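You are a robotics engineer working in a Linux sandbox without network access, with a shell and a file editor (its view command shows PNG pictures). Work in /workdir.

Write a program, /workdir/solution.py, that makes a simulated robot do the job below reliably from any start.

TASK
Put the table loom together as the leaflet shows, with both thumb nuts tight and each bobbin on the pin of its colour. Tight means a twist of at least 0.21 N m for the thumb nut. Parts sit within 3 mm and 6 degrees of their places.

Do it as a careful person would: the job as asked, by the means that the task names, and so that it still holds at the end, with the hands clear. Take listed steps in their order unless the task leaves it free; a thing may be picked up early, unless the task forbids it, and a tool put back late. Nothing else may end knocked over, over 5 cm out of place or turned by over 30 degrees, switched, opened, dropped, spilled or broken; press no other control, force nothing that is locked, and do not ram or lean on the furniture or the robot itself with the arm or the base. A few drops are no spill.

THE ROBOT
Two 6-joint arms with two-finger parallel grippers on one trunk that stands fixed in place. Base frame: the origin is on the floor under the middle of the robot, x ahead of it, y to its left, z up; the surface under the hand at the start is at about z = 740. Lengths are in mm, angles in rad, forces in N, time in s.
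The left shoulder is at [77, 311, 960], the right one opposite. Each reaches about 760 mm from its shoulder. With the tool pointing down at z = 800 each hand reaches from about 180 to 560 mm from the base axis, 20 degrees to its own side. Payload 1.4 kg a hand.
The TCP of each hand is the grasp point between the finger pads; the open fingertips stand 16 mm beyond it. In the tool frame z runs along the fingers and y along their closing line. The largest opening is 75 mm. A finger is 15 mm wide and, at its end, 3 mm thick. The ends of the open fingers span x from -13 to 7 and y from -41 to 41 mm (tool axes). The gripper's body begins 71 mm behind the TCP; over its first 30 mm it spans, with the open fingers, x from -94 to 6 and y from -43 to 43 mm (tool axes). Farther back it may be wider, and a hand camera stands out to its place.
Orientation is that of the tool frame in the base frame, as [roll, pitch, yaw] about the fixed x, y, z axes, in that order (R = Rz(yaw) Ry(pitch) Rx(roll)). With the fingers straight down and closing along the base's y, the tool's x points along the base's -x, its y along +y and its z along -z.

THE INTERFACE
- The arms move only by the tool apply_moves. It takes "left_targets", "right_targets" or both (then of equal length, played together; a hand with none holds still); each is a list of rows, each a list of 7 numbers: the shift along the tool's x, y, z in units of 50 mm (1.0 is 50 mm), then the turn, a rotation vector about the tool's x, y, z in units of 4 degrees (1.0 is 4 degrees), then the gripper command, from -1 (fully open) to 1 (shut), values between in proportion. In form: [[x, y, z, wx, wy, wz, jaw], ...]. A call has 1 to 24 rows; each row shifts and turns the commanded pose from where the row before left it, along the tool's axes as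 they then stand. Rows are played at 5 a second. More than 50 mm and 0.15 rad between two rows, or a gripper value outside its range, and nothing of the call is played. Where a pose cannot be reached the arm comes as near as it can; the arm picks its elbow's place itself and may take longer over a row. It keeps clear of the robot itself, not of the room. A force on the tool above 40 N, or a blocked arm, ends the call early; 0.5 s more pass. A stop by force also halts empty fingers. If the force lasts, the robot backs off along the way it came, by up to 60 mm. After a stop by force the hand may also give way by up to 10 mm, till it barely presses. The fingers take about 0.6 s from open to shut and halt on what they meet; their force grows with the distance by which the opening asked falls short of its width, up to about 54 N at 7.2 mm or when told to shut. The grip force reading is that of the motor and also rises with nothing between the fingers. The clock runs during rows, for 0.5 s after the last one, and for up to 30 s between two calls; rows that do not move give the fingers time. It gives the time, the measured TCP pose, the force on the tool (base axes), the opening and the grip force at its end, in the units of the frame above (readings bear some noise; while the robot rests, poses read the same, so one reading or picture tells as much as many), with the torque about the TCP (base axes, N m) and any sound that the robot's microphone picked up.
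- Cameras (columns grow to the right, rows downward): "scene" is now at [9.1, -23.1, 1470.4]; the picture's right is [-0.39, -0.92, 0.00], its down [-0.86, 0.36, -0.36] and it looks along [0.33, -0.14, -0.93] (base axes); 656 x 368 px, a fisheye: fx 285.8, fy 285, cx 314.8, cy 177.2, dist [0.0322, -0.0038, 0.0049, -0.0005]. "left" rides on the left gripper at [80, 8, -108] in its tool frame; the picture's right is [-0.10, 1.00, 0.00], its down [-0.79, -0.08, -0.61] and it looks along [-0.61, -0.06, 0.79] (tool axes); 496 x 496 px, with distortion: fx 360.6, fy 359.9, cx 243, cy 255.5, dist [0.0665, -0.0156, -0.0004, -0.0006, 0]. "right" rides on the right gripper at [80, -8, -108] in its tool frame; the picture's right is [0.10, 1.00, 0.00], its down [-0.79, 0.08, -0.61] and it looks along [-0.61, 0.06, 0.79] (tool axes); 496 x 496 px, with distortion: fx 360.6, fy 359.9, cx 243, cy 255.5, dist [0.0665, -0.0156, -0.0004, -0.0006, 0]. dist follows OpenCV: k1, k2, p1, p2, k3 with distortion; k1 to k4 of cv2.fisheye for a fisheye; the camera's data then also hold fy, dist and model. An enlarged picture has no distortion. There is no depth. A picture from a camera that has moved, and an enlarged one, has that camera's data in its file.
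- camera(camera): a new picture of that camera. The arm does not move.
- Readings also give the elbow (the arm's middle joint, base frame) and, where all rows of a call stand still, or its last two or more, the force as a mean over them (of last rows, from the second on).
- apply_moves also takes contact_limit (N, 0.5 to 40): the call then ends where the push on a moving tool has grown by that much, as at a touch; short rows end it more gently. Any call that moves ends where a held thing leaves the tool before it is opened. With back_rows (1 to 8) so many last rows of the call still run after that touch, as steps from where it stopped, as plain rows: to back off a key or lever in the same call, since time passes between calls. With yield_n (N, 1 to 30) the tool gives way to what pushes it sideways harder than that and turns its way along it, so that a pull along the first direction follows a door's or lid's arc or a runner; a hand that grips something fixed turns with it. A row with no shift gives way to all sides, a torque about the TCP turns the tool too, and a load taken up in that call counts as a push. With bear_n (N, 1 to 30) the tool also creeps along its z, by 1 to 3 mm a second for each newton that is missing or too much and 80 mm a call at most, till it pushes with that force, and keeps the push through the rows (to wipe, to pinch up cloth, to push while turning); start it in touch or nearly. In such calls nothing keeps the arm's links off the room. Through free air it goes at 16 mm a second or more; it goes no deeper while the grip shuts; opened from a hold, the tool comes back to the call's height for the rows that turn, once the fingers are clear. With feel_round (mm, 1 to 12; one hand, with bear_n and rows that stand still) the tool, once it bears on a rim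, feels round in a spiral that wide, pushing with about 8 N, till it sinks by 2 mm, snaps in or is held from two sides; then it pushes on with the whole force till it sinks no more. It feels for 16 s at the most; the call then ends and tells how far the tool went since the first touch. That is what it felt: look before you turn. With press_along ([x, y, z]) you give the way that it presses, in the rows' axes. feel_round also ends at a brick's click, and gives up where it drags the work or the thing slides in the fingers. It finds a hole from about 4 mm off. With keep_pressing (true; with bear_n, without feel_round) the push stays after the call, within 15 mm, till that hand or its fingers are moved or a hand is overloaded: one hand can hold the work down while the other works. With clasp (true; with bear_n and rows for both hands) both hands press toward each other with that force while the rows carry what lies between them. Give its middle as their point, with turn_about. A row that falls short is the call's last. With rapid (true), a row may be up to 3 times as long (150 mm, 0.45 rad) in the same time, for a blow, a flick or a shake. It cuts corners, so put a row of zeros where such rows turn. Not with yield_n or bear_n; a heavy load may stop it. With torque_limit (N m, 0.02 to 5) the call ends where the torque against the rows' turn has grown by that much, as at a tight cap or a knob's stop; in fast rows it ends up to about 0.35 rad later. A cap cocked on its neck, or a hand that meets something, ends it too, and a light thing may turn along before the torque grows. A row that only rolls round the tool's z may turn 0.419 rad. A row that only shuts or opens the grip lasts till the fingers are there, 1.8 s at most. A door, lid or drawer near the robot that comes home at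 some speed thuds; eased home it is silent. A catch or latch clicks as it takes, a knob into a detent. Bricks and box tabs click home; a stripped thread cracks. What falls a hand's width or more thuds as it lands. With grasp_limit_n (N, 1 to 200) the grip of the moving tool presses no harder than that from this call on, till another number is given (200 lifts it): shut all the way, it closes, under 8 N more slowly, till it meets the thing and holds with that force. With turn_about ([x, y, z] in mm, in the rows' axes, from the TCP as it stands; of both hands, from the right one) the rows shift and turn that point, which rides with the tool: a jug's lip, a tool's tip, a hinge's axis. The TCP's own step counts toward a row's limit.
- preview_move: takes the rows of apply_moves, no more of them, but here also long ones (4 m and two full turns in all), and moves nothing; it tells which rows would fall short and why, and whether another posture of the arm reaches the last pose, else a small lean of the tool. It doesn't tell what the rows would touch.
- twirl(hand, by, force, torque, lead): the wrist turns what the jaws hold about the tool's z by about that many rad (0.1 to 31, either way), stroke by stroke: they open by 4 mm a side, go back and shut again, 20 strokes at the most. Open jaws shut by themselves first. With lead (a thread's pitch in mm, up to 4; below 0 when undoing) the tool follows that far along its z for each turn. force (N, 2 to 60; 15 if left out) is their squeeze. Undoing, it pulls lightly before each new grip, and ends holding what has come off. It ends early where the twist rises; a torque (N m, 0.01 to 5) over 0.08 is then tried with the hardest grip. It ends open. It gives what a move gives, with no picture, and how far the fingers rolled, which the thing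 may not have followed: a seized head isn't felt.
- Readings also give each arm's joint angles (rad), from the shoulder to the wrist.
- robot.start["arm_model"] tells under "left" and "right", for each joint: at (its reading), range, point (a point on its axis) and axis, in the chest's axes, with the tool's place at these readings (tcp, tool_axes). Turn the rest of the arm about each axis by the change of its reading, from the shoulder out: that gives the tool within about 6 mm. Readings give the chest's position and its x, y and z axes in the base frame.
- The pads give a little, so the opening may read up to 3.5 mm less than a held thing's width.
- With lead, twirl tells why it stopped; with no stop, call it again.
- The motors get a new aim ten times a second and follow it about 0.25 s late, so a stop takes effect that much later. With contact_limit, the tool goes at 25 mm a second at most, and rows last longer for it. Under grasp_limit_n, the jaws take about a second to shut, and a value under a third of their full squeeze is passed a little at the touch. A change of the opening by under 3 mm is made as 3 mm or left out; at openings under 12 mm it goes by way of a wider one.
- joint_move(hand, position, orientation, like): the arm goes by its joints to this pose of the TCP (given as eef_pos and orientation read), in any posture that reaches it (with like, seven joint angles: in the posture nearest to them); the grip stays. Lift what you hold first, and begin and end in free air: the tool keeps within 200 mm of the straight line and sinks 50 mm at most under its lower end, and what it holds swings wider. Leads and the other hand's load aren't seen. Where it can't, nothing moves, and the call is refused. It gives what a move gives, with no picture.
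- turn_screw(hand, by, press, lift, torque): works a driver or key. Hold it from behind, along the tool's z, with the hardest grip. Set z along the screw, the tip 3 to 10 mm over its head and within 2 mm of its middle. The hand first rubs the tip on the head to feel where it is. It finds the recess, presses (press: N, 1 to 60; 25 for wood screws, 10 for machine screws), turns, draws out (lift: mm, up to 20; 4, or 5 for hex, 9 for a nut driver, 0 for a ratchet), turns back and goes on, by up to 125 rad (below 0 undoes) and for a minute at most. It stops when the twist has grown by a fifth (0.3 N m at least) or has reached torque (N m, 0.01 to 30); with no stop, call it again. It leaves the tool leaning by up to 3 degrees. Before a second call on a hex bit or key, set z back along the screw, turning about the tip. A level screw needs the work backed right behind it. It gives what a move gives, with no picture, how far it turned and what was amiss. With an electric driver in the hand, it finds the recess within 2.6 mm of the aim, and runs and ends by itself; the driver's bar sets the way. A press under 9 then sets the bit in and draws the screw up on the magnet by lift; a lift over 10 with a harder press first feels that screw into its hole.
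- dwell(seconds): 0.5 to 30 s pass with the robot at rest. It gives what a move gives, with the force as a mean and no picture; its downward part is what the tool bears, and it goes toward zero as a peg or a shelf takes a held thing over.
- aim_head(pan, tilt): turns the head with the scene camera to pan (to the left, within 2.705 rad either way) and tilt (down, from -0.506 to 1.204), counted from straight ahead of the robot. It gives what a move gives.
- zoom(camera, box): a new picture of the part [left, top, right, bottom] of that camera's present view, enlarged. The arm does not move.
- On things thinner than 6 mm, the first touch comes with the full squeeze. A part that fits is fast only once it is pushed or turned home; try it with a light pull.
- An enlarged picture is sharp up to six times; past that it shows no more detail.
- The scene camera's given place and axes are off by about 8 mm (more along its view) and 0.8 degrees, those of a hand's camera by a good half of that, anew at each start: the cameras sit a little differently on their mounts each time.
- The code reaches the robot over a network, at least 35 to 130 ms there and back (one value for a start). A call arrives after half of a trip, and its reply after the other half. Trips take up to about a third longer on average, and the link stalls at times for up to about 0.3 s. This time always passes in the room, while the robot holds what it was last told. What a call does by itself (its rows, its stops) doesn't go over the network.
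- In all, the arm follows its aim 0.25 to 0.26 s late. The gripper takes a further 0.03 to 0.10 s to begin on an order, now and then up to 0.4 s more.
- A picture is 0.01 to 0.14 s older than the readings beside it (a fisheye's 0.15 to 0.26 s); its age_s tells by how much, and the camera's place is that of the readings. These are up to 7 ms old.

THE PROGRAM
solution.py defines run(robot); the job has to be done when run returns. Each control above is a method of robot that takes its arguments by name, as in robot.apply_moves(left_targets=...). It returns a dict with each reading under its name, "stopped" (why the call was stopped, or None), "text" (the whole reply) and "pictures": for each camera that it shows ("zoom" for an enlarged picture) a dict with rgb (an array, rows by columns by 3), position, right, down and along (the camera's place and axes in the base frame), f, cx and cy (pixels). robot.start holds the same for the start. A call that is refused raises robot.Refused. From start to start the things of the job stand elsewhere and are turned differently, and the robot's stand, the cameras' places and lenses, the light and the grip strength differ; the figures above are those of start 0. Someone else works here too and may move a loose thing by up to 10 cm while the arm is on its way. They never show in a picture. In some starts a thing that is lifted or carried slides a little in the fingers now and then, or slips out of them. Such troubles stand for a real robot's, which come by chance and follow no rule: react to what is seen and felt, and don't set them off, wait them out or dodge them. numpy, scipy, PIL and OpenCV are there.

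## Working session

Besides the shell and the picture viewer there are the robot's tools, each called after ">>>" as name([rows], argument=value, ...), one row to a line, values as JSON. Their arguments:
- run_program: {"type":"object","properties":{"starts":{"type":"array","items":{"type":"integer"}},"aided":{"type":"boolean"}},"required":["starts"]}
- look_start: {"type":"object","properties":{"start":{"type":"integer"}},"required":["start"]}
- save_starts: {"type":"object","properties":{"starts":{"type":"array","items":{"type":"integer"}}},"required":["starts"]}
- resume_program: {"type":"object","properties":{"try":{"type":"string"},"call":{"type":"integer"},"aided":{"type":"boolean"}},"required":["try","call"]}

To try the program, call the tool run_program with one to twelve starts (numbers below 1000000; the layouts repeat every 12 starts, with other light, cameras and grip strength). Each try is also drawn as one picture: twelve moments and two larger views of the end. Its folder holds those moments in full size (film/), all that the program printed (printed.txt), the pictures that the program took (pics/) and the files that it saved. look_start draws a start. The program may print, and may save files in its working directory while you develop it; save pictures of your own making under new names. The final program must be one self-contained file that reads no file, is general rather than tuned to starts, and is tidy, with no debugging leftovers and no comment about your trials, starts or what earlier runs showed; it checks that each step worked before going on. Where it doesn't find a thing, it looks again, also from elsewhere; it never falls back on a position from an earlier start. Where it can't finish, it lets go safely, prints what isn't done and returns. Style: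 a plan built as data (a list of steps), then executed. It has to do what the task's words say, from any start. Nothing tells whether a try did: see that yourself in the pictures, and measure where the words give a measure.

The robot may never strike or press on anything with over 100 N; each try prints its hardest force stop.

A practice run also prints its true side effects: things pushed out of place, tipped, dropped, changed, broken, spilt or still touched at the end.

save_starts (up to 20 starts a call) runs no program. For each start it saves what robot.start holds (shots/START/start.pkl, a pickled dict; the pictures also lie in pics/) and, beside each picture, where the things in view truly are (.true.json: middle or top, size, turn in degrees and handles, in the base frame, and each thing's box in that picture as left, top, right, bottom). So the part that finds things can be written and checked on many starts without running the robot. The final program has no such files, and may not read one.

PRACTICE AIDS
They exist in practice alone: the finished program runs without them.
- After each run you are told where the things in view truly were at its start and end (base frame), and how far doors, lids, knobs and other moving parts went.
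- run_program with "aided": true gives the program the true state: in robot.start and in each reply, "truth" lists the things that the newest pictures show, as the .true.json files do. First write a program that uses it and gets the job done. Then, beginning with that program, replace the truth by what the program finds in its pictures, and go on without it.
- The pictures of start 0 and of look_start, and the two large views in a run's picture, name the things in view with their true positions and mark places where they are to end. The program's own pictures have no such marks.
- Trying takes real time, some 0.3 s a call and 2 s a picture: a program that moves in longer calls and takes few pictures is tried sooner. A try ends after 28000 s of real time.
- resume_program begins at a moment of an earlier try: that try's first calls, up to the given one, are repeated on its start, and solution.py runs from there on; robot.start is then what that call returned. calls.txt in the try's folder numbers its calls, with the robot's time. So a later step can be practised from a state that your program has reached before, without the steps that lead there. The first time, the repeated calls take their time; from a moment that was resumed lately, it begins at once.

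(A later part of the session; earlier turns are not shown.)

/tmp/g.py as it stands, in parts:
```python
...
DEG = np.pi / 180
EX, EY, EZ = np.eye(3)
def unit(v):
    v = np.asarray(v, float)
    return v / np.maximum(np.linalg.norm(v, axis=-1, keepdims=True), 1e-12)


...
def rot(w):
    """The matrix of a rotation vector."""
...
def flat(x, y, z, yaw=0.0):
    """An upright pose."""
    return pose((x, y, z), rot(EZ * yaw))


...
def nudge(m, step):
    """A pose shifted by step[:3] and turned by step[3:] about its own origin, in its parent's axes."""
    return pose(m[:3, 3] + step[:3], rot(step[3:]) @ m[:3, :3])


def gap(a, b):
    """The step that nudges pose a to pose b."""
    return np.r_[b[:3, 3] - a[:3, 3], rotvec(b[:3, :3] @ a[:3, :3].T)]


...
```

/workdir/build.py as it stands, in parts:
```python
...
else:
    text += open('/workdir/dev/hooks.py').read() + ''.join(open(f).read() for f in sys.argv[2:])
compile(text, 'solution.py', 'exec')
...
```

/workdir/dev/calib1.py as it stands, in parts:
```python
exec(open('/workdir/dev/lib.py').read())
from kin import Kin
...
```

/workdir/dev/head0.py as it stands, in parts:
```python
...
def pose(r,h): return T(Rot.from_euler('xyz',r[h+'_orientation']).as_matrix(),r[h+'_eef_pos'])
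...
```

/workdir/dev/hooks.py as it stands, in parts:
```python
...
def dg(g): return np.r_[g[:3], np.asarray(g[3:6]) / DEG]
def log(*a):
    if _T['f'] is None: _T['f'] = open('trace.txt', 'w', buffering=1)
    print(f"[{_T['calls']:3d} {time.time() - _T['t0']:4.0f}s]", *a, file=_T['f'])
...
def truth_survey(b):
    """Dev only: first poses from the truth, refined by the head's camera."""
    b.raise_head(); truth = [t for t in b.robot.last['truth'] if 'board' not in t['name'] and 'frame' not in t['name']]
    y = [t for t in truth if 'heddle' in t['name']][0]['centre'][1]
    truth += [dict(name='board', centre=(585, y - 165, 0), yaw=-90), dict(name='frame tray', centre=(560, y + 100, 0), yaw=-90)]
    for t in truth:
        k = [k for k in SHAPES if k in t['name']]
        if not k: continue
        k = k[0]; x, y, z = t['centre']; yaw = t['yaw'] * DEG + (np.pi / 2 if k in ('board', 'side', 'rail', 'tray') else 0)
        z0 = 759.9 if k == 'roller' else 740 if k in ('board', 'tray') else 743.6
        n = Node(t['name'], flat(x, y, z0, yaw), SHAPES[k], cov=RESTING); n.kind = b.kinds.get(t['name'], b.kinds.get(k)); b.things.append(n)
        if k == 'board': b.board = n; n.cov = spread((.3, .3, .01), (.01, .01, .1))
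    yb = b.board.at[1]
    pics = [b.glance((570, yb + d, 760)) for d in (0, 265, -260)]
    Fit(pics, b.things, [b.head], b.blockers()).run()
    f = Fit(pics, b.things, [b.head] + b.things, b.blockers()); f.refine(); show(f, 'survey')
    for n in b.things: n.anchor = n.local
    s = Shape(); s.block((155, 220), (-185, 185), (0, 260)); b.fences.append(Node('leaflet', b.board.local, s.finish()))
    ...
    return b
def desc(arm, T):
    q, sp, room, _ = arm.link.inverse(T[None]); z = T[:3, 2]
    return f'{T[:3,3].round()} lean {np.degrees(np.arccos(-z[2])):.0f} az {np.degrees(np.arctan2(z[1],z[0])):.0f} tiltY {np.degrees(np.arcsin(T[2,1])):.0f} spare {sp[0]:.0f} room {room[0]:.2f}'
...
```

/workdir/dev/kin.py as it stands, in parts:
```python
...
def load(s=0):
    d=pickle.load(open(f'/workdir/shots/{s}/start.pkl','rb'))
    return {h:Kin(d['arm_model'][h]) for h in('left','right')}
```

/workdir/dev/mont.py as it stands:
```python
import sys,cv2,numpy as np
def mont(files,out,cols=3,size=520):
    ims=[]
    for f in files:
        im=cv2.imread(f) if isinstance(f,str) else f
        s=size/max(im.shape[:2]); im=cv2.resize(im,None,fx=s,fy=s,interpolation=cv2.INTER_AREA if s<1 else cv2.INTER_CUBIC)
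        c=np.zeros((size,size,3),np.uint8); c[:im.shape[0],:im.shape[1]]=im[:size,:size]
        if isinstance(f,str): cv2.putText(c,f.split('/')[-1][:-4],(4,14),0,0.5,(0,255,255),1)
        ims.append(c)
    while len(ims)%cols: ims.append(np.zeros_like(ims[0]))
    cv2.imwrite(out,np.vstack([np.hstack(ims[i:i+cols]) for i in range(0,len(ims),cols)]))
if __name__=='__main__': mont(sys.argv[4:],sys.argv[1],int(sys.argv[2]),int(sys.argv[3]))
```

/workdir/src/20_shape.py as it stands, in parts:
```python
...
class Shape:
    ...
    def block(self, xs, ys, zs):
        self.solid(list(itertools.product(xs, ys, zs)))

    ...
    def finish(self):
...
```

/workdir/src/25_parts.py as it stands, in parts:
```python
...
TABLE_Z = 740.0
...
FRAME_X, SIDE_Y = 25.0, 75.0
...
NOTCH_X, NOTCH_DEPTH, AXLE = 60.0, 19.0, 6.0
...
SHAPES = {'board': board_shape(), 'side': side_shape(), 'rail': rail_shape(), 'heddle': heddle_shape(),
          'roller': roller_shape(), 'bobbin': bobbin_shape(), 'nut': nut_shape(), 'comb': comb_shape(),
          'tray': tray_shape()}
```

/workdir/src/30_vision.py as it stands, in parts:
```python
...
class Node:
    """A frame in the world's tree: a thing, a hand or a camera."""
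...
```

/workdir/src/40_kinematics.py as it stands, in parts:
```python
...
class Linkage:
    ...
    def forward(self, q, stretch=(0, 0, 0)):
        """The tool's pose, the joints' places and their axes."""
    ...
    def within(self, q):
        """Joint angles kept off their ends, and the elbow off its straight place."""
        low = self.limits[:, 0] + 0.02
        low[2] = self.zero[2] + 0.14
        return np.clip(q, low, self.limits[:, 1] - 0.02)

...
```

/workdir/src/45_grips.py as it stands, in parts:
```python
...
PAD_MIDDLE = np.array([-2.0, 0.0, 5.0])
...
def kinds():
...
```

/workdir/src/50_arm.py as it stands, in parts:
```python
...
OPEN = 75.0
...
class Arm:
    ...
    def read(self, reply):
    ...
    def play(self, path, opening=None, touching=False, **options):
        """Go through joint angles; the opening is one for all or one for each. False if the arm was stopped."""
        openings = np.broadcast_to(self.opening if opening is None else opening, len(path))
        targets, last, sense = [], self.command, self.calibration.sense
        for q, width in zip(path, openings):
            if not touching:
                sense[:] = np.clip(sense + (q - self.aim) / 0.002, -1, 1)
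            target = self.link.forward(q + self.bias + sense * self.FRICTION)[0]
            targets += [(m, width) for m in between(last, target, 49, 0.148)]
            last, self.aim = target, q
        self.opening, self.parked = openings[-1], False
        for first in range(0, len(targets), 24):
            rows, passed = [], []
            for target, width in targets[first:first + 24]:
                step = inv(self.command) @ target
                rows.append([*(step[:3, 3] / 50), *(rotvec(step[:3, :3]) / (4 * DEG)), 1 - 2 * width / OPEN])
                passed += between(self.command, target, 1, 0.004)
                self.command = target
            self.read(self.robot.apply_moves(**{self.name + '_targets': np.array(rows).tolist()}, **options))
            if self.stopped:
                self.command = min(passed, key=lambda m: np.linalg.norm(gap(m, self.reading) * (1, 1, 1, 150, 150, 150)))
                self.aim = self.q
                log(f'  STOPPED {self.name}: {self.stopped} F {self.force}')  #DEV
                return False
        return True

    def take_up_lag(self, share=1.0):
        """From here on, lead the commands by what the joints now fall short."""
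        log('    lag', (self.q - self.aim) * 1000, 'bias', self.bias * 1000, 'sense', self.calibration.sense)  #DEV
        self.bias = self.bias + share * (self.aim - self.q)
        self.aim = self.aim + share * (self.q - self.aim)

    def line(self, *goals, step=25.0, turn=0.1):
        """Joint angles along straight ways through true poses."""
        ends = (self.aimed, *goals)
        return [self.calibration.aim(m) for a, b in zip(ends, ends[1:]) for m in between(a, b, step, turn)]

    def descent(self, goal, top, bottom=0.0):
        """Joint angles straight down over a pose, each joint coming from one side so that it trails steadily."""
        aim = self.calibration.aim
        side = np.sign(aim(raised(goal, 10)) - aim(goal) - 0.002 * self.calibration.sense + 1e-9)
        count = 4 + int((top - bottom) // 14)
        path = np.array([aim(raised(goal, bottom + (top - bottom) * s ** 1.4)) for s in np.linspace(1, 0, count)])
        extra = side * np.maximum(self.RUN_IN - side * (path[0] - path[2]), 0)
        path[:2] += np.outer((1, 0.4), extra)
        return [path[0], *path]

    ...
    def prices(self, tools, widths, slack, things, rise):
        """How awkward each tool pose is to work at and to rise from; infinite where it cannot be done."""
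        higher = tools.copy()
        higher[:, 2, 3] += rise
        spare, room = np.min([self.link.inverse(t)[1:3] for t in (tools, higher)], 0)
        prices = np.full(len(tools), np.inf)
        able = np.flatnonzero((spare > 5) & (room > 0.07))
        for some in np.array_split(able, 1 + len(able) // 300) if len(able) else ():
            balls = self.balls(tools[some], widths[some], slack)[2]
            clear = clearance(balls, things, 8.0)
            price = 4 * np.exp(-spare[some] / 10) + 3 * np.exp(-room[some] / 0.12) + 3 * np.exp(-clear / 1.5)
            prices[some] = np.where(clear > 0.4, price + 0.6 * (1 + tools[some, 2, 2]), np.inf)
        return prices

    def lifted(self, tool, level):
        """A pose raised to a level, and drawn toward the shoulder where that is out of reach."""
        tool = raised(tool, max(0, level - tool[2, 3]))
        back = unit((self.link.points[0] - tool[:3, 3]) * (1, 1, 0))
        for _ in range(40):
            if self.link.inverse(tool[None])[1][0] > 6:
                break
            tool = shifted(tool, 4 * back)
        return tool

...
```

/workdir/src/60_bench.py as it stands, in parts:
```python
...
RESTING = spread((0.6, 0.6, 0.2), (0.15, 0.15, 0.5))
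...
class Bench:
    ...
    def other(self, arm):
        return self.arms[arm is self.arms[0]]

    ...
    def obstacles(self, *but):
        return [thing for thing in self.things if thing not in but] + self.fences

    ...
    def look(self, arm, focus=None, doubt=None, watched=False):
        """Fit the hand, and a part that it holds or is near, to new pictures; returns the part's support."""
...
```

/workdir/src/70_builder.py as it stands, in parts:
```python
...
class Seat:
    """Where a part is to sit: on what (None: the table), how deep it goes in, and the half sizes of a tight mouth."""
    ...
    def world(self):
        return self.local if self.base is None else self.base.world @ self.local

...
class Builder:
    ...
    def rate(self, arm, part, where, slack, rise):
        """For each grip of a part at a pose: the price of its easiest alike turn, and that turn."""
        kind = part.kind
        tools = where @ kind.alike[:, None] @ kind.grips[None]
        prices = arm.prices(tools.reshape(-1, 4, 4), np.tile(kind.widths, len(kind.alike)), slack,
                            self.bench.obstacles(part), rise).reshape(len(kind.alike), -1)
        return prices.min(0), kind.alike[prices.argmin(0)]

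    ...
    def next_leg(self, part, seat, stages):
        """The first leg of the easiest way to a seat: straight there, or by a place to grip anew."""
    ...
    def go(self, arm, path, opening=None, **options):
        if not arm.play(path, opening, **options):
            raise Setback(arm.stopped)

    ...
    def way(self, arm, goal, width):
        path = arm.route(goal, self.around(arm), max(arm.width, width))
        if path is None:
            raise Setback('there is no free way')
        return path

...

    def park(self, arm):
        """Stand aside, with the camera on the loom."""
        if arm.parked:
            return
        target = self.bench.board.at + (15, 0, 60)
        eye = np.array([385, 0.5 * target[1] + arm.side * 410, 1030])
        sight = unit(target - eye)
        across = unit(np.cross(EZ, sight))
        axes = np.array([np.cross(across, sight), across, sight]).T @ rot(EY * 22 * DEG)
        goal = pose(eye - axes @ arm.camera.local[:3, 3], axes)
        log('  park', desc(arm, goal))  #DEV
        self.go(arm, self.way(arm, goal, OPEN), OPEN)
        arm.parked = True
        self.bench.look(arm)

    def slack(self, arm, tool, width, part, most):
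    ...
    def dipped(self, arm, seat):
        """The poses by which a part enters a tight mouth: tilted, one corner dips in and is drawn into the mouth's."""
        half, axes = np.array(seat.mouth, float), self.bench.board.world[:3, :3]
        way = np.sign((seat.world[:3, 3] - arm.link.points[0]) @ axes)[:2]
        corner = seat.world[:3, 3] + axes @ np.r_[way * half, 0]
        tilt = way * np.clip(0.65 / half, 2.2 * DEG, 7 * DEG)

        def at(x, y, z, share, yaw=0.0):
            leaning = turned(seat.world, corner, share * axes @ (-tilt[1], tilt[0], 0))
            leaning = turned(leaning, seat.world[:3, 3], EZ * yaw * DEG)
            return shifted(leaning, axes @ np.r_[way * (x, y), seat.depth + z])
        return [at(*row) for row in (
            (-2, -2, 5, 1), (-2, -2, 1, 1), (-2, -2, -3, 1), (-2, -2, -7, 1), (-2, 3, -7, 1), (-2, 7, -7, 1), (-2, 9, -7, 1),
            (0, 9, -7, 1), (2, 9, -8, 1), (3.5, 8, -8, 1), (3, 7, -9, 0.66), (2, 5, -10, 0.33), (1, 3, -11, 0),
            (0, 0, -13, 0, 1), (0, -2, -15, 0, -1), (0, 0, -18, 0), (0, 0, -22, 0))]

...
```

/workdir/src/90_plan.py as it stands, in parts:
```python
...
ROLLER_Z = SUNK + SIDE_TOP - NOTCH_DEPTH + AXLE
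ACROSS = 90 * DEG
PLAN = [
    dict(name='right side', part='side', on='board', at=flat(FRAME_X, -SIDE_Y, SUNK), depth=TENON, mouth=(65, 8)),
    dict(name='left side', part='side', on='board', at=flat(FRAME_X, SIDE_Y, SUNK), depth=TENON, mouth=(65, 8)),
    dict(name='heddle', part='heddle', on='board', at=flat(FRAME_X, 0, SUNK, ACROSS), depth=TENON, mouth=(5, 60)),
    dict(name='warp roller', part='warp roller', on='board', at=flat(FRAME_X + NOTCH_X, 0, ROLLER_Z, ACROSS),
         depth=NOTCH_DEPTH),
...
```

```bash
cd /workdir; for d in $(ls -d runs/* | tail -1); do echo $d; cat $d/trace.txt | cut -c1-220; done
```

```text
runs/014_start0
[  3   11s] 70 bend 1.05 7.4 [ 3.5  0.3 -1.4  3.3  0.4  0.9] [-1.5 -1.4 -0.1] later [ 1.5  0.3 -4.4  4.3  0.4  0.9] [-0.4 -0.9  1. ] None
[  5   15s] 50 bend 0.89 10.7 [ 1.7 -2.1  4.8 -3.8  2.7  2. ] [-0.8 -0.3  0.1] later [ 1.7 -2.1  4.8 -3.8  2.7  2. ] [-0.8 -0.3  0.1] None
[  7   19s] 40 bend 0.79 14.0 [ 2.2 -5.2 10.9 -7.4  3.7  1.9] [-1.2 -0.   0.2] later [ 2.2 -3.2  6.9 -7.4  3.7  1.9] [-0.8 -0.5  0.5] None
[  9   22s] 30 bend 0.69 17.3 [ 2.5 -4.1  4.2 -3.6  3.6  1.8] [-0.9 -0.8  1.6] later [ 2.5 -4.1  4.2 -3.6  3.6  1.8] [-0.9 -0.8  1.6] None
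[ 11   27s] 22 bend 0.59 20.6 [ 3.4 -2.8  6.4 -5.2  1.1  1.2] [-1.5 -1.4  0. ] later [ 1.4 -2.8  4.4 -5.2  1.1  1.2] [-0.4 -0.7  0.8] None
[ 13   30s] 15 bend 0.48 23.9 [ 0.9 -1.6  4.2 -2.3  2.4  1.4] [-0.4  0.  -0.2] later [ 0.9 -1.6  4.2 -4.3  2.4  1.4] [-0.2 -0.2  0.1] None
[ 15   34s] 10 bend 0.39 27.2 [ 2.  -6.6 13.2 -8.7  2.3  2.2] [-1.  -0.5  0.4] later [ 2.  -6.6 11.2 -8.7  2.3  2.2] [-0.8 -0.7  1.2] None
[ 17   37s] 6 bend 0.31 30.6 [ 1.8 -8.1 16.3 -9.9  3.   2.9] [-0.9 -0.3  0.4] later [ 1.8 -8.1 14.3 -9.9  3.   2.9] [-0.7 -0.5  1.2] None
[ 19   42s] 3 bend 0.22 33.9 [  2.5 -11.4  25.8 -13.9   3.5   3.3] [-1.4 -0.4 -0.7] later [  2.5 -13.4  25.8 -13.9   3.5   3.3] [-1.3 -0.4  0.6] None
[ 21   45s] 10 bend 0.39 37.1 [ 1.   0.4  6.2 -3.7  0.3  0.2] [-0.6 -0.2 -2.1] later [ 1.   2.4  6.2 -3.7  0.3  0.2] [-0.7 -0.2 -3.4] None
[ 23   50s] 22 bend 0.59 40.5 [ 1.4  3.2 -6.6  4.8 -1.9  0.2] [-0.5 -1.2 -0.2] later [ 1.4  4.2 -6.6  4.8 -1.9  0.2] [-0.5 -1.1 -0.8] None
[ 25   53s] 40 bend 0.79 43.8 [-0.8  1.8 -2.1  1.6 -3.3 -2.1] [ 0.2 -0.1 -0.7] later [ 0.2  1.8 -2.1  1.6 -3.3 -2.1] [-0.2 -0.6 -0.7] None
[ 27   57s] 10 bend 0.39 47.0 [  2.  -12.6  28.2 -11.7   0.3   2.2] [-2.1  0.3 -1.4] later [  2.   -7.6  18.2 -11.7   0.3   2.2] [-1.2 -0.6 -0.6] None
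[ 29   61s] 30 bend 0.69 50.4 [ 1.5  2.9 -7.8  0.4 -0.4  3.8] [ 0.2 -1.9  1.2] later [ 1.5  2.9 -0.8  0.4 -0.4  3.8] [-0.7 -1.  -1.5] None
[ 29   61s] clock: 52.5
left_eef_pos: [558.3, -112.3, 928.5]
left_orientation: [-3.138, 1.133, -3.138]
left_force: [1.6, -1.4, 0.5]
left_mean force: [1.28, -1.45, -0.02]
left_torque: [0.0, 0.03, 0.0]
left_width: 75.0
left_finger_force: 0.0
left_joint angles: [0.845, 0.984, 0.0, 0.925, 0.276, 2.314, 0.447]
left_elbow: [218.9, 121.0, 1106.1]
right_eef_pos: [258.3, -469.0, 983.4]
right_orientation: [-3.129, 0.002, 3.14]
right_force: [0.0, -0.4, 0.1]
right_mean force: [-0.05, 0.03, -0.07]
right_torque: [-0.01, 0.0, 0.02]
right_width: 75.0
right_finger_force: 0.0
right_joint angles: [-0.604, 0.082, 0.0, 1.726, 1.326, 1.58, -0.602]
right_elbow: [94.1, -323.9, 1223.0]
chest position: [0.1, -0.0, 960.0]
chest axes: [[1.0, 0.0, 0.0], [0.0, 1.0, 0.0], [0.0, 0.0, 1.0]]
head pan, tilt: [-0.396, 1.201]
[ 30   63s] joint_move 53.5 1.961308479309082 [-4.8  6.  -3.6  1.1 -6.4 -2. ] ue: [-0.03, 0.0, 0.02]
right_width: 75.0
right_finger_force: 0.0
right_joint angles: [-0.604, 0.082, 0.0, 1.726, 1.326, 1.58, -0.602]
right_elbow: [94.1, -323.9, 1223.0]
chest position: [0.1, -0.0, 960.0]
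chest axes: [[1.0, 0.0, 0.0], [0.0, 1.0, 0.0], [0.0, 0.0, 1.0]]
head pan, tilt: [-0.396, 1.201]
[ 31   64s] after [ -2.8  -4.   12.4 -10.9  -6.4  -0. ]
[ 32   67s] joint_move 56.1 2.486997365951538 [ 4.2  5.4 -3.9 -7.2  9.2  6.3]
[ 32   67s] end; robot time 65 cpu 2 clock 56.1
```

```bash
cd /workdir && python3 - <<'E'
s=open('src/40_kinematics.py').read()
s=s.replace("self.zero[2] + 0.14","self.zero[2] + 0.27")
open('src/40_kinematics.py','w').write(s)
s=open('src/50_arm.py').read()
s=s.replace("target = self.link.forward(q + self.bias + sense * self.FRICTION)[0]","target = nudge(self.link.forward(q + sense * self.FRICTION)[0], self.bias)")
old=s[s.index("                self.command = min(passed"):s.index("                self.aim = self.q\n")]
new='''                misses = [np.linalg.norm(gap(m, self.reading) * (1, 1, 1, 150, 150, 150)) for m in passed]
                self.command = self.reading if 'measured' in self.stopped else passed[np.argmin(misses)]
'''
s=s.replace(old,new)
old=s[s.index("    def take_up_lag"):s.index("    def line(")]
new='''    def take_up_lag(self):
        """From here on, lead the commands by what the tool now falls short."""
        lag = gap(self.link.forward(self.q)[0], self.link.forward(self.aim)[0])
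        log('    lag', dg(lag), 'bias', dg(self.bias), 'sense', self.calibration.sense)  #DEV
        self.bias, self.aim = self.bias + lag, self.q

'''
s=s.replace(old,new)
s=s.replace("return [path[0], *path]","return [path[0], *path, path[-1]]")
s=s.replace("(spare > 5) & (room > 0.07)","(spare > 7) & (room > 0.07)").replace("4 * np.exp(-spare[some] / 10)","4 * np.exp(-spare[some] / 14)")
s=s.replace("[1][0] > 6:","[1][0] > 9:")
open('src/50_arm.py','w').write(s)
s=open('src/70_builder.py').read()
s=s.replace("way = np.sign((seat.world[:3, 3] - arm.link.points[0]) @ axes)[:2]","way = np.sign((arm.link.points[0] - seat.world[:3, 3]) @ axes)[:2]")
s=s.replace("(0, 9, -7, 1), (2, 9, -8, 1), (3.5, 8, -8, 1), (3, 7, -9, 0.66), (2, 5, -10, 0.33), (1, 3, -11, 0),","(0.5, 9, -7, 1), (3, 9, -8, 1), (5, 8, -8, 1), (5, 7, -9, 0.66), (4, 5, -10, 0.33), (3, 3, -11, 0),")
s=s.replace("(0, 0, -13, 0, 1), (0, -2, -15, 0, -1), (0, 0, -18, 0), (0, 0, -22, 0))]","(2, 0, -13, 0, 1), (1, -2, -15, 0, -1), (1, 0, -18, 0), (1, 0, -22, 0))]")
old=s[s.index("        eye = np.array([385"):s.index("        log('  park'")]
new='''        eye = np.array([335, 0.3 * target[1] + arm.side * 455, 1060])
        sight = rot(EZ * arm.side * 14 * DEG) @ unit(target - eye)
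        across = unit(np.cross(EZ, sight))
        axes = np.array([np.cross(across, sight), across, sight]).T @ rot(EY * 25 * DEG)
        goal = pose(eye - axes @ arm.camera.local[:3, 3], axes)
'''
s=s.replace(old,new)
s=s.replace("self.bench.obstacles(part), rise)","self.bench.obstacles(part) + [aside], rise)")
s=s.replace("        tools = where @ kind.alike","        aside = Node('hand', self.post(self.bench.other(arm)), arm.hand.shape)\n        tools = where @ kind.alike")
s=s.replace('''    def park(self, arm):
        """Stand aside, with the camera on the loom."""
        if arm.parked:
            return
''','''    def post(self, arm):
        """Where a hand stands aside, with its camera on the loom."""
''')
s=s.replace('''        goal = pose(eye - axes @ arm.camera.local[:3, 3], axes)
        log('  park', desc(arm, goal))  #DEV
        self.go(arm, self.way(arm, goal, OPEN), OPEN)
        arm.parked = True
        self.bench.look(arm)
''','''        return pose(eye - axes @ arm.camera.local[:3, 3], axes)

    def park(self, arm):
        if not arm.parked:
            self.go(arm, self.way(arm, self.post(arm), OPEN), OPEN)
            arm.parked = True
            self.bench.look(arm)
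''')
open('src/70_builder.py','w').write(s)
E
cat > dev/offline.py <<'E'
exec(open('/workdir/dev/lib.py').read())
_h=open('/workdir/dev/hooks.py').read(); exec(_h[_h.index('def desc('):_h.index('_run =')])
class Fake:
    def __init__(s,k): s.start=pickle.load(open(f'/workdir/shots/{k}/start.pkl','rb'))
def fake_bench(k):
    import json
    b=Bench(Fake(k)); tr=json.load(open(f'/workdir/shots/{k}/pics/000_scene.true.json'))
    tr=tr['things'] if isinstance(tr,dict) and 'things' in tr else tr
    truth=[t for t in tr if 'board' not in t['name'] and 'frame' not in t['name']]
    y = [t for t in truth if 'heddle' in t['name']][0]['centre'][1]
    truth += [dict(name='board', centre=(585, y - 165, 0), yaw=-90), dict(name='frame tray', centre=(560, y + 100, 0), yaw=-90)]
    for t in truth:
        kk = [k for k in SHAPES if k in t['name']]
        if not kk: continue
        kk = kk[0]; x, y, z = t['centre']; yaw = t['yaw'] * DEG + (np.pi / 2 if kk in ('board', 'side', 'rail', 'tray') else 0)
        z0 = 759.9 if kk == 'roller' else 740 if kk in ('board', 'tray') else 743.6
        n = Node(t['name'], flat(x, y, z0, yaw), SHAPES[kk], cov=RESTING); n.kind = b.kinds.get(t['name'], b.kinds.get(kk)); b.things.append(n)
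        if kk == 'board': b.board = n
    s = Shape(); s.block((155, 220), (-185, 185), (0, 260)); b.fences.append(Node('leaflet', b.board.local, s.finish()))
    return b
E
cat > /tmp/a.py <<'E'
exec(open('/workdir/dev/offline.py').read())
np.set_printoptions(precision=0)
for k in (4,0,3):
    b=fake_bench(k); B=Builder(b); print('==',k,b.board.at,[desc(a,B.post(a)) for a in b.arms])
    done={'board':b.board}
    for step in PLAN:
        t0=time.time()
        seat = Seat(done[step['on']], step['at'], step['depth'], step.get('mouth'))
        parts = [t for t in b.things if t.kind is b.kinds[step['part']] and not getattr(t, 'step', None)]
        part = min(parts, key=lambda t: np.linalg.norm(t.at - seat.world[:3, 3]))
        stages = [Seat(b.board, flat(FRAME_X - NOTCH_X, 0, ROLLER_Z, ACROSS), NOTCH_DEPTH)] if 'warp' in step['name'] else [] if 'roller' in step['name'] else [Seat(None, flat(380, 0, TABLE_Z, a * DEG)) for a in (0, 30, -30)]
        print(step['name'])
        try:
            for _ in range(2):
                leg=B.next_leg(part,seat,stages); part.parent=leg.seat.base; part.local=leg.seat.local
                if np.linalg.norm(leg.seat.world[:3,3]-seat.world[:3,3])<1: break
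        except Setback as e: print('   ',e); part.parent=seat.base; part.local=seat.local
        part.step=1; done[step['name']]=part; print('    t',round(time.time()-t0,1))
E
python3 /tmp/a.py | cut -c1-200
```

```text
== 4 [ 585. -120.  740.] ['[ 414.  314. 1032.] lean 42 az -50 tiltY 0 spare 120 room 0.46', '[ 427. -403. 1019.] lean 35 az 40 tiltY 0 spare 92 room 0.37']
right side
  direct 3.4
  leg 3.4 right pick [478. 195. 814.] lean 68 az 0 tiltY 0 spare 24 room 0.60 put [ 528. -195.  818.] lean 68 az 0 tiltY 0 spare 257 room 0.59 grip [-82.   0.  70.]
    t 0.1
left side
  direct 1.2
  leg 1.2 left pick [535. 245. 810.] lean 60 az 0 tiltY 0 spare 243 room 0.79 put [585. -45. 815.] lean 60 az 0 tiltY 0 spare 65 room 0.94 grip [-25.   0.  67.]
    t 0.1
heddle
  direct 3.5
  leg 3.5 left pick [515.  45. 851.] lean 82 az 0 tiltY 0 spare 217 room 0.38 put [610. -75. 856.] lean 82 az -90 tiltY 0 spare 15 room 0.36 grip [-45.   0. 108.]
    t 0.0
warp roller
  direct inf
  leg 7.6 right pick [ 646. -383.  769.] lean 24 az -0 tiltY -24 spare 46 room 0.42 put [ 546. -122.  828.] lean 24 az -0 tiltY -24 spare 80 room 0.94 grip [-2.  0. 10.]
  direct 3.6
  leg 3.6 right pick [ 549. -212.  824.] lean 12 az -0 tiltY 12 spare 84 room 0.39 put [ 667. -212.  823.] lean 36 az -0 tiltY 36 spare 65 room 0.42 grip [-92.   0.  -5.]
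    t 17.6
kilim roller
  direct 3.2
  leg 3.2 right pick [ 584. -334.  769.] lean 20 az 0 tiltY 20 spare 87 room 0.64 put [547. -73. 828.] lean 20 az -0 tiltY 20 spare 82 room 0.11 grip [-47.  -3.   9.]
    t 0.5
right rail
  direct inf
  leg 14.5 left pick [482.  95. 761.] lean 0 az 0 tiltY 0 spare 25 room 0.44 put [302.   0. 757.] lean 0 az 0 tiltY 0 spare 120 room 0.83 grip [-78.   0.  17.]
  direct 8.1
  leg 8.1 right pick [301.   0. 757.] lean 8 az 0 tiltY 0 spare 141 room 0.96 put [ 531. -195.  849.] lean 8 az 0 tiltY 0 spare 23 room 0.37 grip [-79.   0.  17.]
    t 3.4
left rail
  direct inf
    no grip brings the top rail to its place
    t 1.6
== 0 [585. -70. 740.] ['[ 416.  332. 1030.] lean 40 az -48 tiltY 0 spare 115 room 0.44', '[ 423. -383. 1022.] lean 37 az 43 tiltY 0 spare 99 room 0.39']
right side
  direct 2.7
  leg 2.7 left pick [517. 245. 810.] lean 68 az 0 tiltY 0 spare 279 room 0.48 put [ 567. -145.  814.] lean 68 az 0 tiltY 0 spare 20 room 0.75 grip [-43.   0.  66.]
    t 0.1
left side
  direct 0.8
  leg 0.8 left pick [555. 295. 819.] lean 52 az 0 tiltY 0 spare 203 room 0.98 put [605.   5. 823.] lean 52 az 0 tiltY 0 spare 58 room 1.07 grip [-5.  0. 75.]
    t 0.1
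heddle
  direct 2.7
  leg 2.7 left pick [535.  95. 851.] lean 82 az 0 tiltY 0 spare 231 room 0.32 put [610. -45. 856.] lean 82 az -90 tiltY 0 spare 24 room 0.32 grip [-25.   0. 108.]
    t 0.0
warp roller
  direct inf
  leg 7.7 right pick [ 644. -325.  769.] lean 24 az -1 tiltY -24 spare 48 room 0.54 put [545. -72. 827.] lean 32 az -0 tiltY -32 spare 83 room 1.02 grip [-2.  0. 10.]
  direct 3.8
  leg 3.8 right pick [546.  22. 822.] lean 52 az -0 tiltY -52 spare 75 room 0.93 put [ 667. -162.  823.] lean 36 az -0 tiltY 36 spare 58 room 0.34 grip [-92.   0.  -5.]
    t 18.9
kilim roller
  direct 1.6
  leg 1.6 right pick [ 583. -326.  769.] lean 25 az 66 tiltY -10 spare 48 room 0.40 put [548. -74. 828.] lean 25 az 67 tiltY -10 spare 46 room 0.73 grip [-4.  2.  9.]
    t 0.5
right rail
  direct inf
    no grip brings the top rail to its place
    t 1.5
left rail
  direct inf
    no grip brings the top rail to its place
    t 1.6
== 3 [585.  30. 740.] ['[ 422.  369. 1024.] lean 38 az -45 tiltY 0 spare 104 room 0.40', '[ 418. -346. 1028.] lean 39 az 47 tiltY 0 spare 110 room 0.42']
right side
  direct 1.0
  leg 1.0 left pick [555. 345. 818.] lean 60 az 0 tiltY 0 spare 224 room 0.87 put [605. -45. 823.] lean 60 az 0 tiltY 0 spare 49 room 0.96 grip [-5.  0. 75.]
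    t 0.1
left side
  direct 0.6
  leg 0.6 left pick [555. 395. 812.] lean 45 az 0 tiltY 0 spare 164 room 1.17 put [605. 105. 816.] lean 45 az 0 tiltY 0 spare 84 room 1.19 grip [-5.  0. 68.]
    t 0.1
heddle
  direct 3.4
  leg 3.4 left pick [535. 195. 851.] lean 82 az 0 tiltY 0 spare 274 room 0.17 put [610.  55. 856.] lean 82 az -90 tiltY 0 spare 36 room 0.17 grip [-25.   0. 108.]
    t 0.0
warp roller
  direct inf
  leg 8.3 right pick [ 650. -233.  769.] lean 24 az 0 tiltY 24 spare 43 room 0.45 put [543.  28. 826.] lean 48 az -0 tiltY -48 spare 63 room 0.97 grip [-2.  0. 10.]
  direct 4.1
  leg 4.1 left pick [546. -62. 822.] lean 60 az -0 tiltY 60 spare 60 room 0.81 put [667. 122. 823.] lean 36 az -0 tiltY -36 spare 48 room 0.28 grip [-92.   0.  -5.]
    t 19.1
kilim roller
  direct 1.8
  leg 1.8 right pick [ 590. -240.  767.] lean 46 az 80 tiltY -10 spare 40 room 0.41 put [549.  25. 826.] lean 46 az 80 tiltY -10 spare 49 room 0.93 grip [-5.  1.  7.]
    t 0.5
right rail
  direct inf
    no grip brings the top rail to its place
    t 1.6
left rail
  direct inf
    no grip brings the top rail to its place
    t 1.6
```

```bash
cd /workdir && cat > /tmp/a.py <<'E'
exec(open('/workdir/dev/offline.py').read())
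np.set_printoptions(precision=1,linewidth=250)
b=fake_bench(0); B=Builder(b)
done={'board':b.board}
for step in PLAN:
    seat = Seat(done[step['on']], step['at'], step['depth'], step.get('mouth'))
    parts = [t for t in b.things if t.kind is b.kinds[step['part']] and not getattr(t, 'step', None)]
    part = min(parts, key=lambda t: np.linalg.norm(t.at - seat.world[:3, 3]))
    if 'rail' in step['name']:
        k=part.kind; print(step['name'],len(k.grips))
        for arm in b.arms:
            p1,t1=B.rate(arm,part,part.world,6,35); p2,t2=B.rate(arm,part,seat.world,2.5,44); p3,_=B.rate(arm,part,flat(380,0,740),6,35)
            lean=np.degrees(np.arctan2(k.grips[:,0,2],-k.grips[:,2,2])); pad=(k.grips@np.r_[PAD_MIDDLE,1])[:,:3]
            print(arm.name)
            for z in (8,10,12):
              for x in (-76,-45,-22,0):
                m=(abs(pad[:,0]-x)<.1)&(abs(pad[:,2]-z)<.1)&(lean>-1)&(lean<91)
                print(x,z,' '.join(f'{l:.0f}:{a:.1f}/{c:.1f}/{d:.1f}'.replace('inf','-') for l,a,c,d in zip(lean[m],p1[m],p2[m],p3[m])))
        break
    part.parent=seat.base; part.local=seat.local; part.step=1; done[step['name']]=part
E
python3 /tmp/a.py | cut -c1-230
```

```text
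right rail 716
left
-76 8 0:-/-/- 7:-/-/- 15:-/-/- 23:-/-/- 30:-/-/- 38:-/-/- 45:-/-/- 53:-/-/- 60:-/-/- 68:-/-/- 75:-/-/- 82:-/-/- 90:-/-/-
-45 8 0:-/-/- 7:-/-/- 15:-/-/- 23:-/-/- 30:-/-/- 38:-/-/- 45:-/-/- 53:-/-/- 60:-/-/- 68:-/2.9/- 75:-/-/- 82:-/-/- 90:-/-/-
-22 8 0:-/-/- 7:-/-/- 15:-/-/- 23:-/-/- 30:-/-/- 38:-/-/- 45:-/-/- 53:-/-/- 60:-/-/- 68:-/-/- 75:-/2.9/-
0 8 0:-/-/- 7:-/-/- 15:-/-/- 23:-/-/- 30:-/-/- 38:-/-/- 45:-/-/- 53:-/-/- 60:-/-/- 68:-/-/- 75:-/-/-
-76 10 0:-/-/- 7:-/-/- 15:-/-/- 23:-/-/- 30:-/-/- 38:-/-/- 45:-/-/- 53:-/-/- 60:-/-/- 68:-/-/- 75:-/-/- 82:-/-/- 90:-/-/-
-45 10 0:-/-/- 7:-/-/- 15:-/-/- 23:-/-/- 30:-/-/- 38:-/-/- 45:-/-/- 53:-/-/- 60:-/-/- 68:-/3.0/- 75:-/2.3/- 82:-/2.2/- 90:-/-/-
-22 10 0:-/-/- 7:-/-/- 15:-/-/- 23:-/-/- 30:-/-/- 38:-/-/- 45:-/-/- 53:-/-/- 60:-/-/- 68:-/-/- 75:-/2.8/-
0 10 0:-/-/- 7:-/-/- 15:-/-/- 23:-/-/- 30:-/-/- 38:-/-/- 45:-/-/- 53:-/-/- 60:-/-/- 68:-/-/- 75:-/-/-
-76 12 0:1.4/-/1.1 7:2.2/-/2.1 15:-/-/- 23:-/-/- 30:-/-/- 38:-/-/- 45:-/-/- 53:-/-/- 60:-/3.2/- 68:-/-/- 75:-/-/- 82:-/2.3/- 90:-/-/-
-45 12 0:3.4/-/1.1 7:2.4/-/2.2 15:-/-/- 23:-/-/- 30:-/-/- 38:-/-/- 45:-/-/- 53:-/-/- 60:-/-/- 68:-/3.0/- 75:-/2.1/- 82:-/1.3/- 90:-/-/-
-22 12 0:-/-/1.1 7:3.3/-/2.2 15:-/-/- 23:-/-/- 30:-/-/- 38:-/-/- 45:-/-/- 53:-/-/- 60:-/-/- 68:-/-/- 75:-/2.6/-
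0 12 0:-/-/1.2 7:-/-/2.2 15:-/-/- 23:-/-/- 30:-/-/- 38:-/-/- 45:-/-/- 53:-/-/- 60:-/-/- 68:-/-/- 75:-/-/-
right
-76 8 0:-/-/- 7:-/-/- 15:-/-/- 23:-/-/- 30:-/-/- 38:-/-/- 45:-/-/- 53:-/-/- 60:-/-/- 68:-/-/- 75:-/-/- 82:-/-/- 90:-/-/-
-45 8 0:-/-/- 7:-/-/- 15:-/-/- 23:-/-/- 30:-/-/- 38:-/2.2/- 45:-/1.7/- 53:-/1.8/- 60:-/1.8/- 68:-/1.9/- 75:-/-/- 82:-/-/- 90:-/-/-
-22 8 0:-/-/- 7:-/-/- 15:-/-/- 23:-/-/- 30:-/1.8/- 38:-/1.7/- 45:-/1.7/- 53:-/1.8/- 60:-/1.8/- 68:-/1.9/- 75:-/2.1/-
0 8 0:-/-/- 7:-/-/- 15:-/-/- 23:-/-/- 30:-/-/- 38:-/-/- 45:-/-/- 53:-/-/- 60:-/-/- 68:-/-/- 75:-/-/-
-76 10 0:-/-/- 7:-/-/- 15:-/2.5/- 23:-/2.0/- 30:-/1.6/- 38:-/1.7/- 45:-/1.7/- 53:-/-/- 60:-/-/- 68:-/-/- 75:-/-/- 82:-/-/- 90:-/-/-
-45 10 0:-/-/- 7:-/-/- 15:-/-/- 23:-/-/- 30:-/-/- 38:-/1.7/- 45:-/1.7/- 53:-/1.8/- 60:-/1.8/- 68:-/1.9/- 75:-/2.0/- 82:-/2.4/- 90:-/-/-
-22 10 0:-/-/- 7:-/-/- 15:-/-/- 23:-/3.9/- 30:-/1.8/- 38:-/1.7/- 45:-/1.7/- 53:-/1.8/- 60:-/1.8/- 68:-/1.9/- 75:-/2.0/-
0 10 0:-/-/- 7:-/-/- 15:-/-/- 23:-/-/- 30:-/-/- 38:-/-/- 45:-/-/- 53:-/-/- 60:-/-/- 68:-/-/- 75:-/-/-
-76 12 0:-/-/1.1 7:-/-/2.1 15:-/2.2/- 23:-/1.7/- 30:-/1.6/- 38:-/1.7/- 45:-/1.7/- 53:-/1.8/- 60:-/1.9/- 68:-/-/- 75:-/-/- 82:-/2.8/- 90:-/-/-
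-45 12 0:-/-/1.1 7:-/-/2.2 15:-/-/- 23:-/2.3/- 30:-/1.7/- 38:-/1.7/- 45:-/1.7/- 53:-/1.8/- 60:-/1.8/- 68:-/1.9/- 75:-/1.8/- 82:-/1.4/- 90:-/-/-
-22 12 0:-/-/1.1 7:-/-/2.2 15:-/-/- 23:-/3.8/- 30:-/1.9/- 38:-/1.7/- 45:-/1.7/- 53:-/1.8/- 60:-/1.8/- 68:-/1.9/- 75:-/1.8/-
0 12 0:-/-/1.2 7:-/-/2.2 15:-/-/- 23:-/-/- 30:-/-/- 38:-/-/- 45:-/-/- 53:-/-/- 60:-/-/- 68:-/-/- 75:-/-/-
```

```bash
cd /workdir; ls; wc -l src/* dev/*; cat build.py
```

```text
build.py
dev
pics
runs
shots
solution.py
src
start0
    103 src/10_geom.py
    132 src/20_shape.py
    111 src/25_parts.py
    269 src/30_vision.py
    197 src/40_kinematics.py
     86 src/45_grips.py
    183 src/50_arm.py
     91 src/60_bench.py
    224 src/70_builder.py
     21 src/90_plan.py
      0 dev/__pycache__
     27 dev/calib1.py
     29 dev/e1.py
     23 dev/e2.py
      6 dev/e3.py
     19 dev/e4.py
     29 dev/head0.py
    105 dev/hooks.py
     40 dev/kin.py
     30 dev/lib.py
     12 dev/mont.py
     20 dev/offline.py
     34 dev/shapefit.py
   1791 total
"""python3 build.py [final | dev [experiment file]]"""
import glob, sys
text = ''.join(open(f).read() for f in sorted(glob.glob('/workdir/src/*.py')))
if sys.argv[1] == 'final':
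    text = ''.join(l for l in text.splitlines(True) if not l.rstrip().endswith('#DEV'))
else:
    text += open('/workdir/dev/hooks.py').read() + ''.join(open(f).read() for f in sys.argv[2:])
compile(text, 'solution.py', 'exec')
open('/workdir/solution.py', 'w').write(text)wc: dev/__pycache__: Is a directory
```

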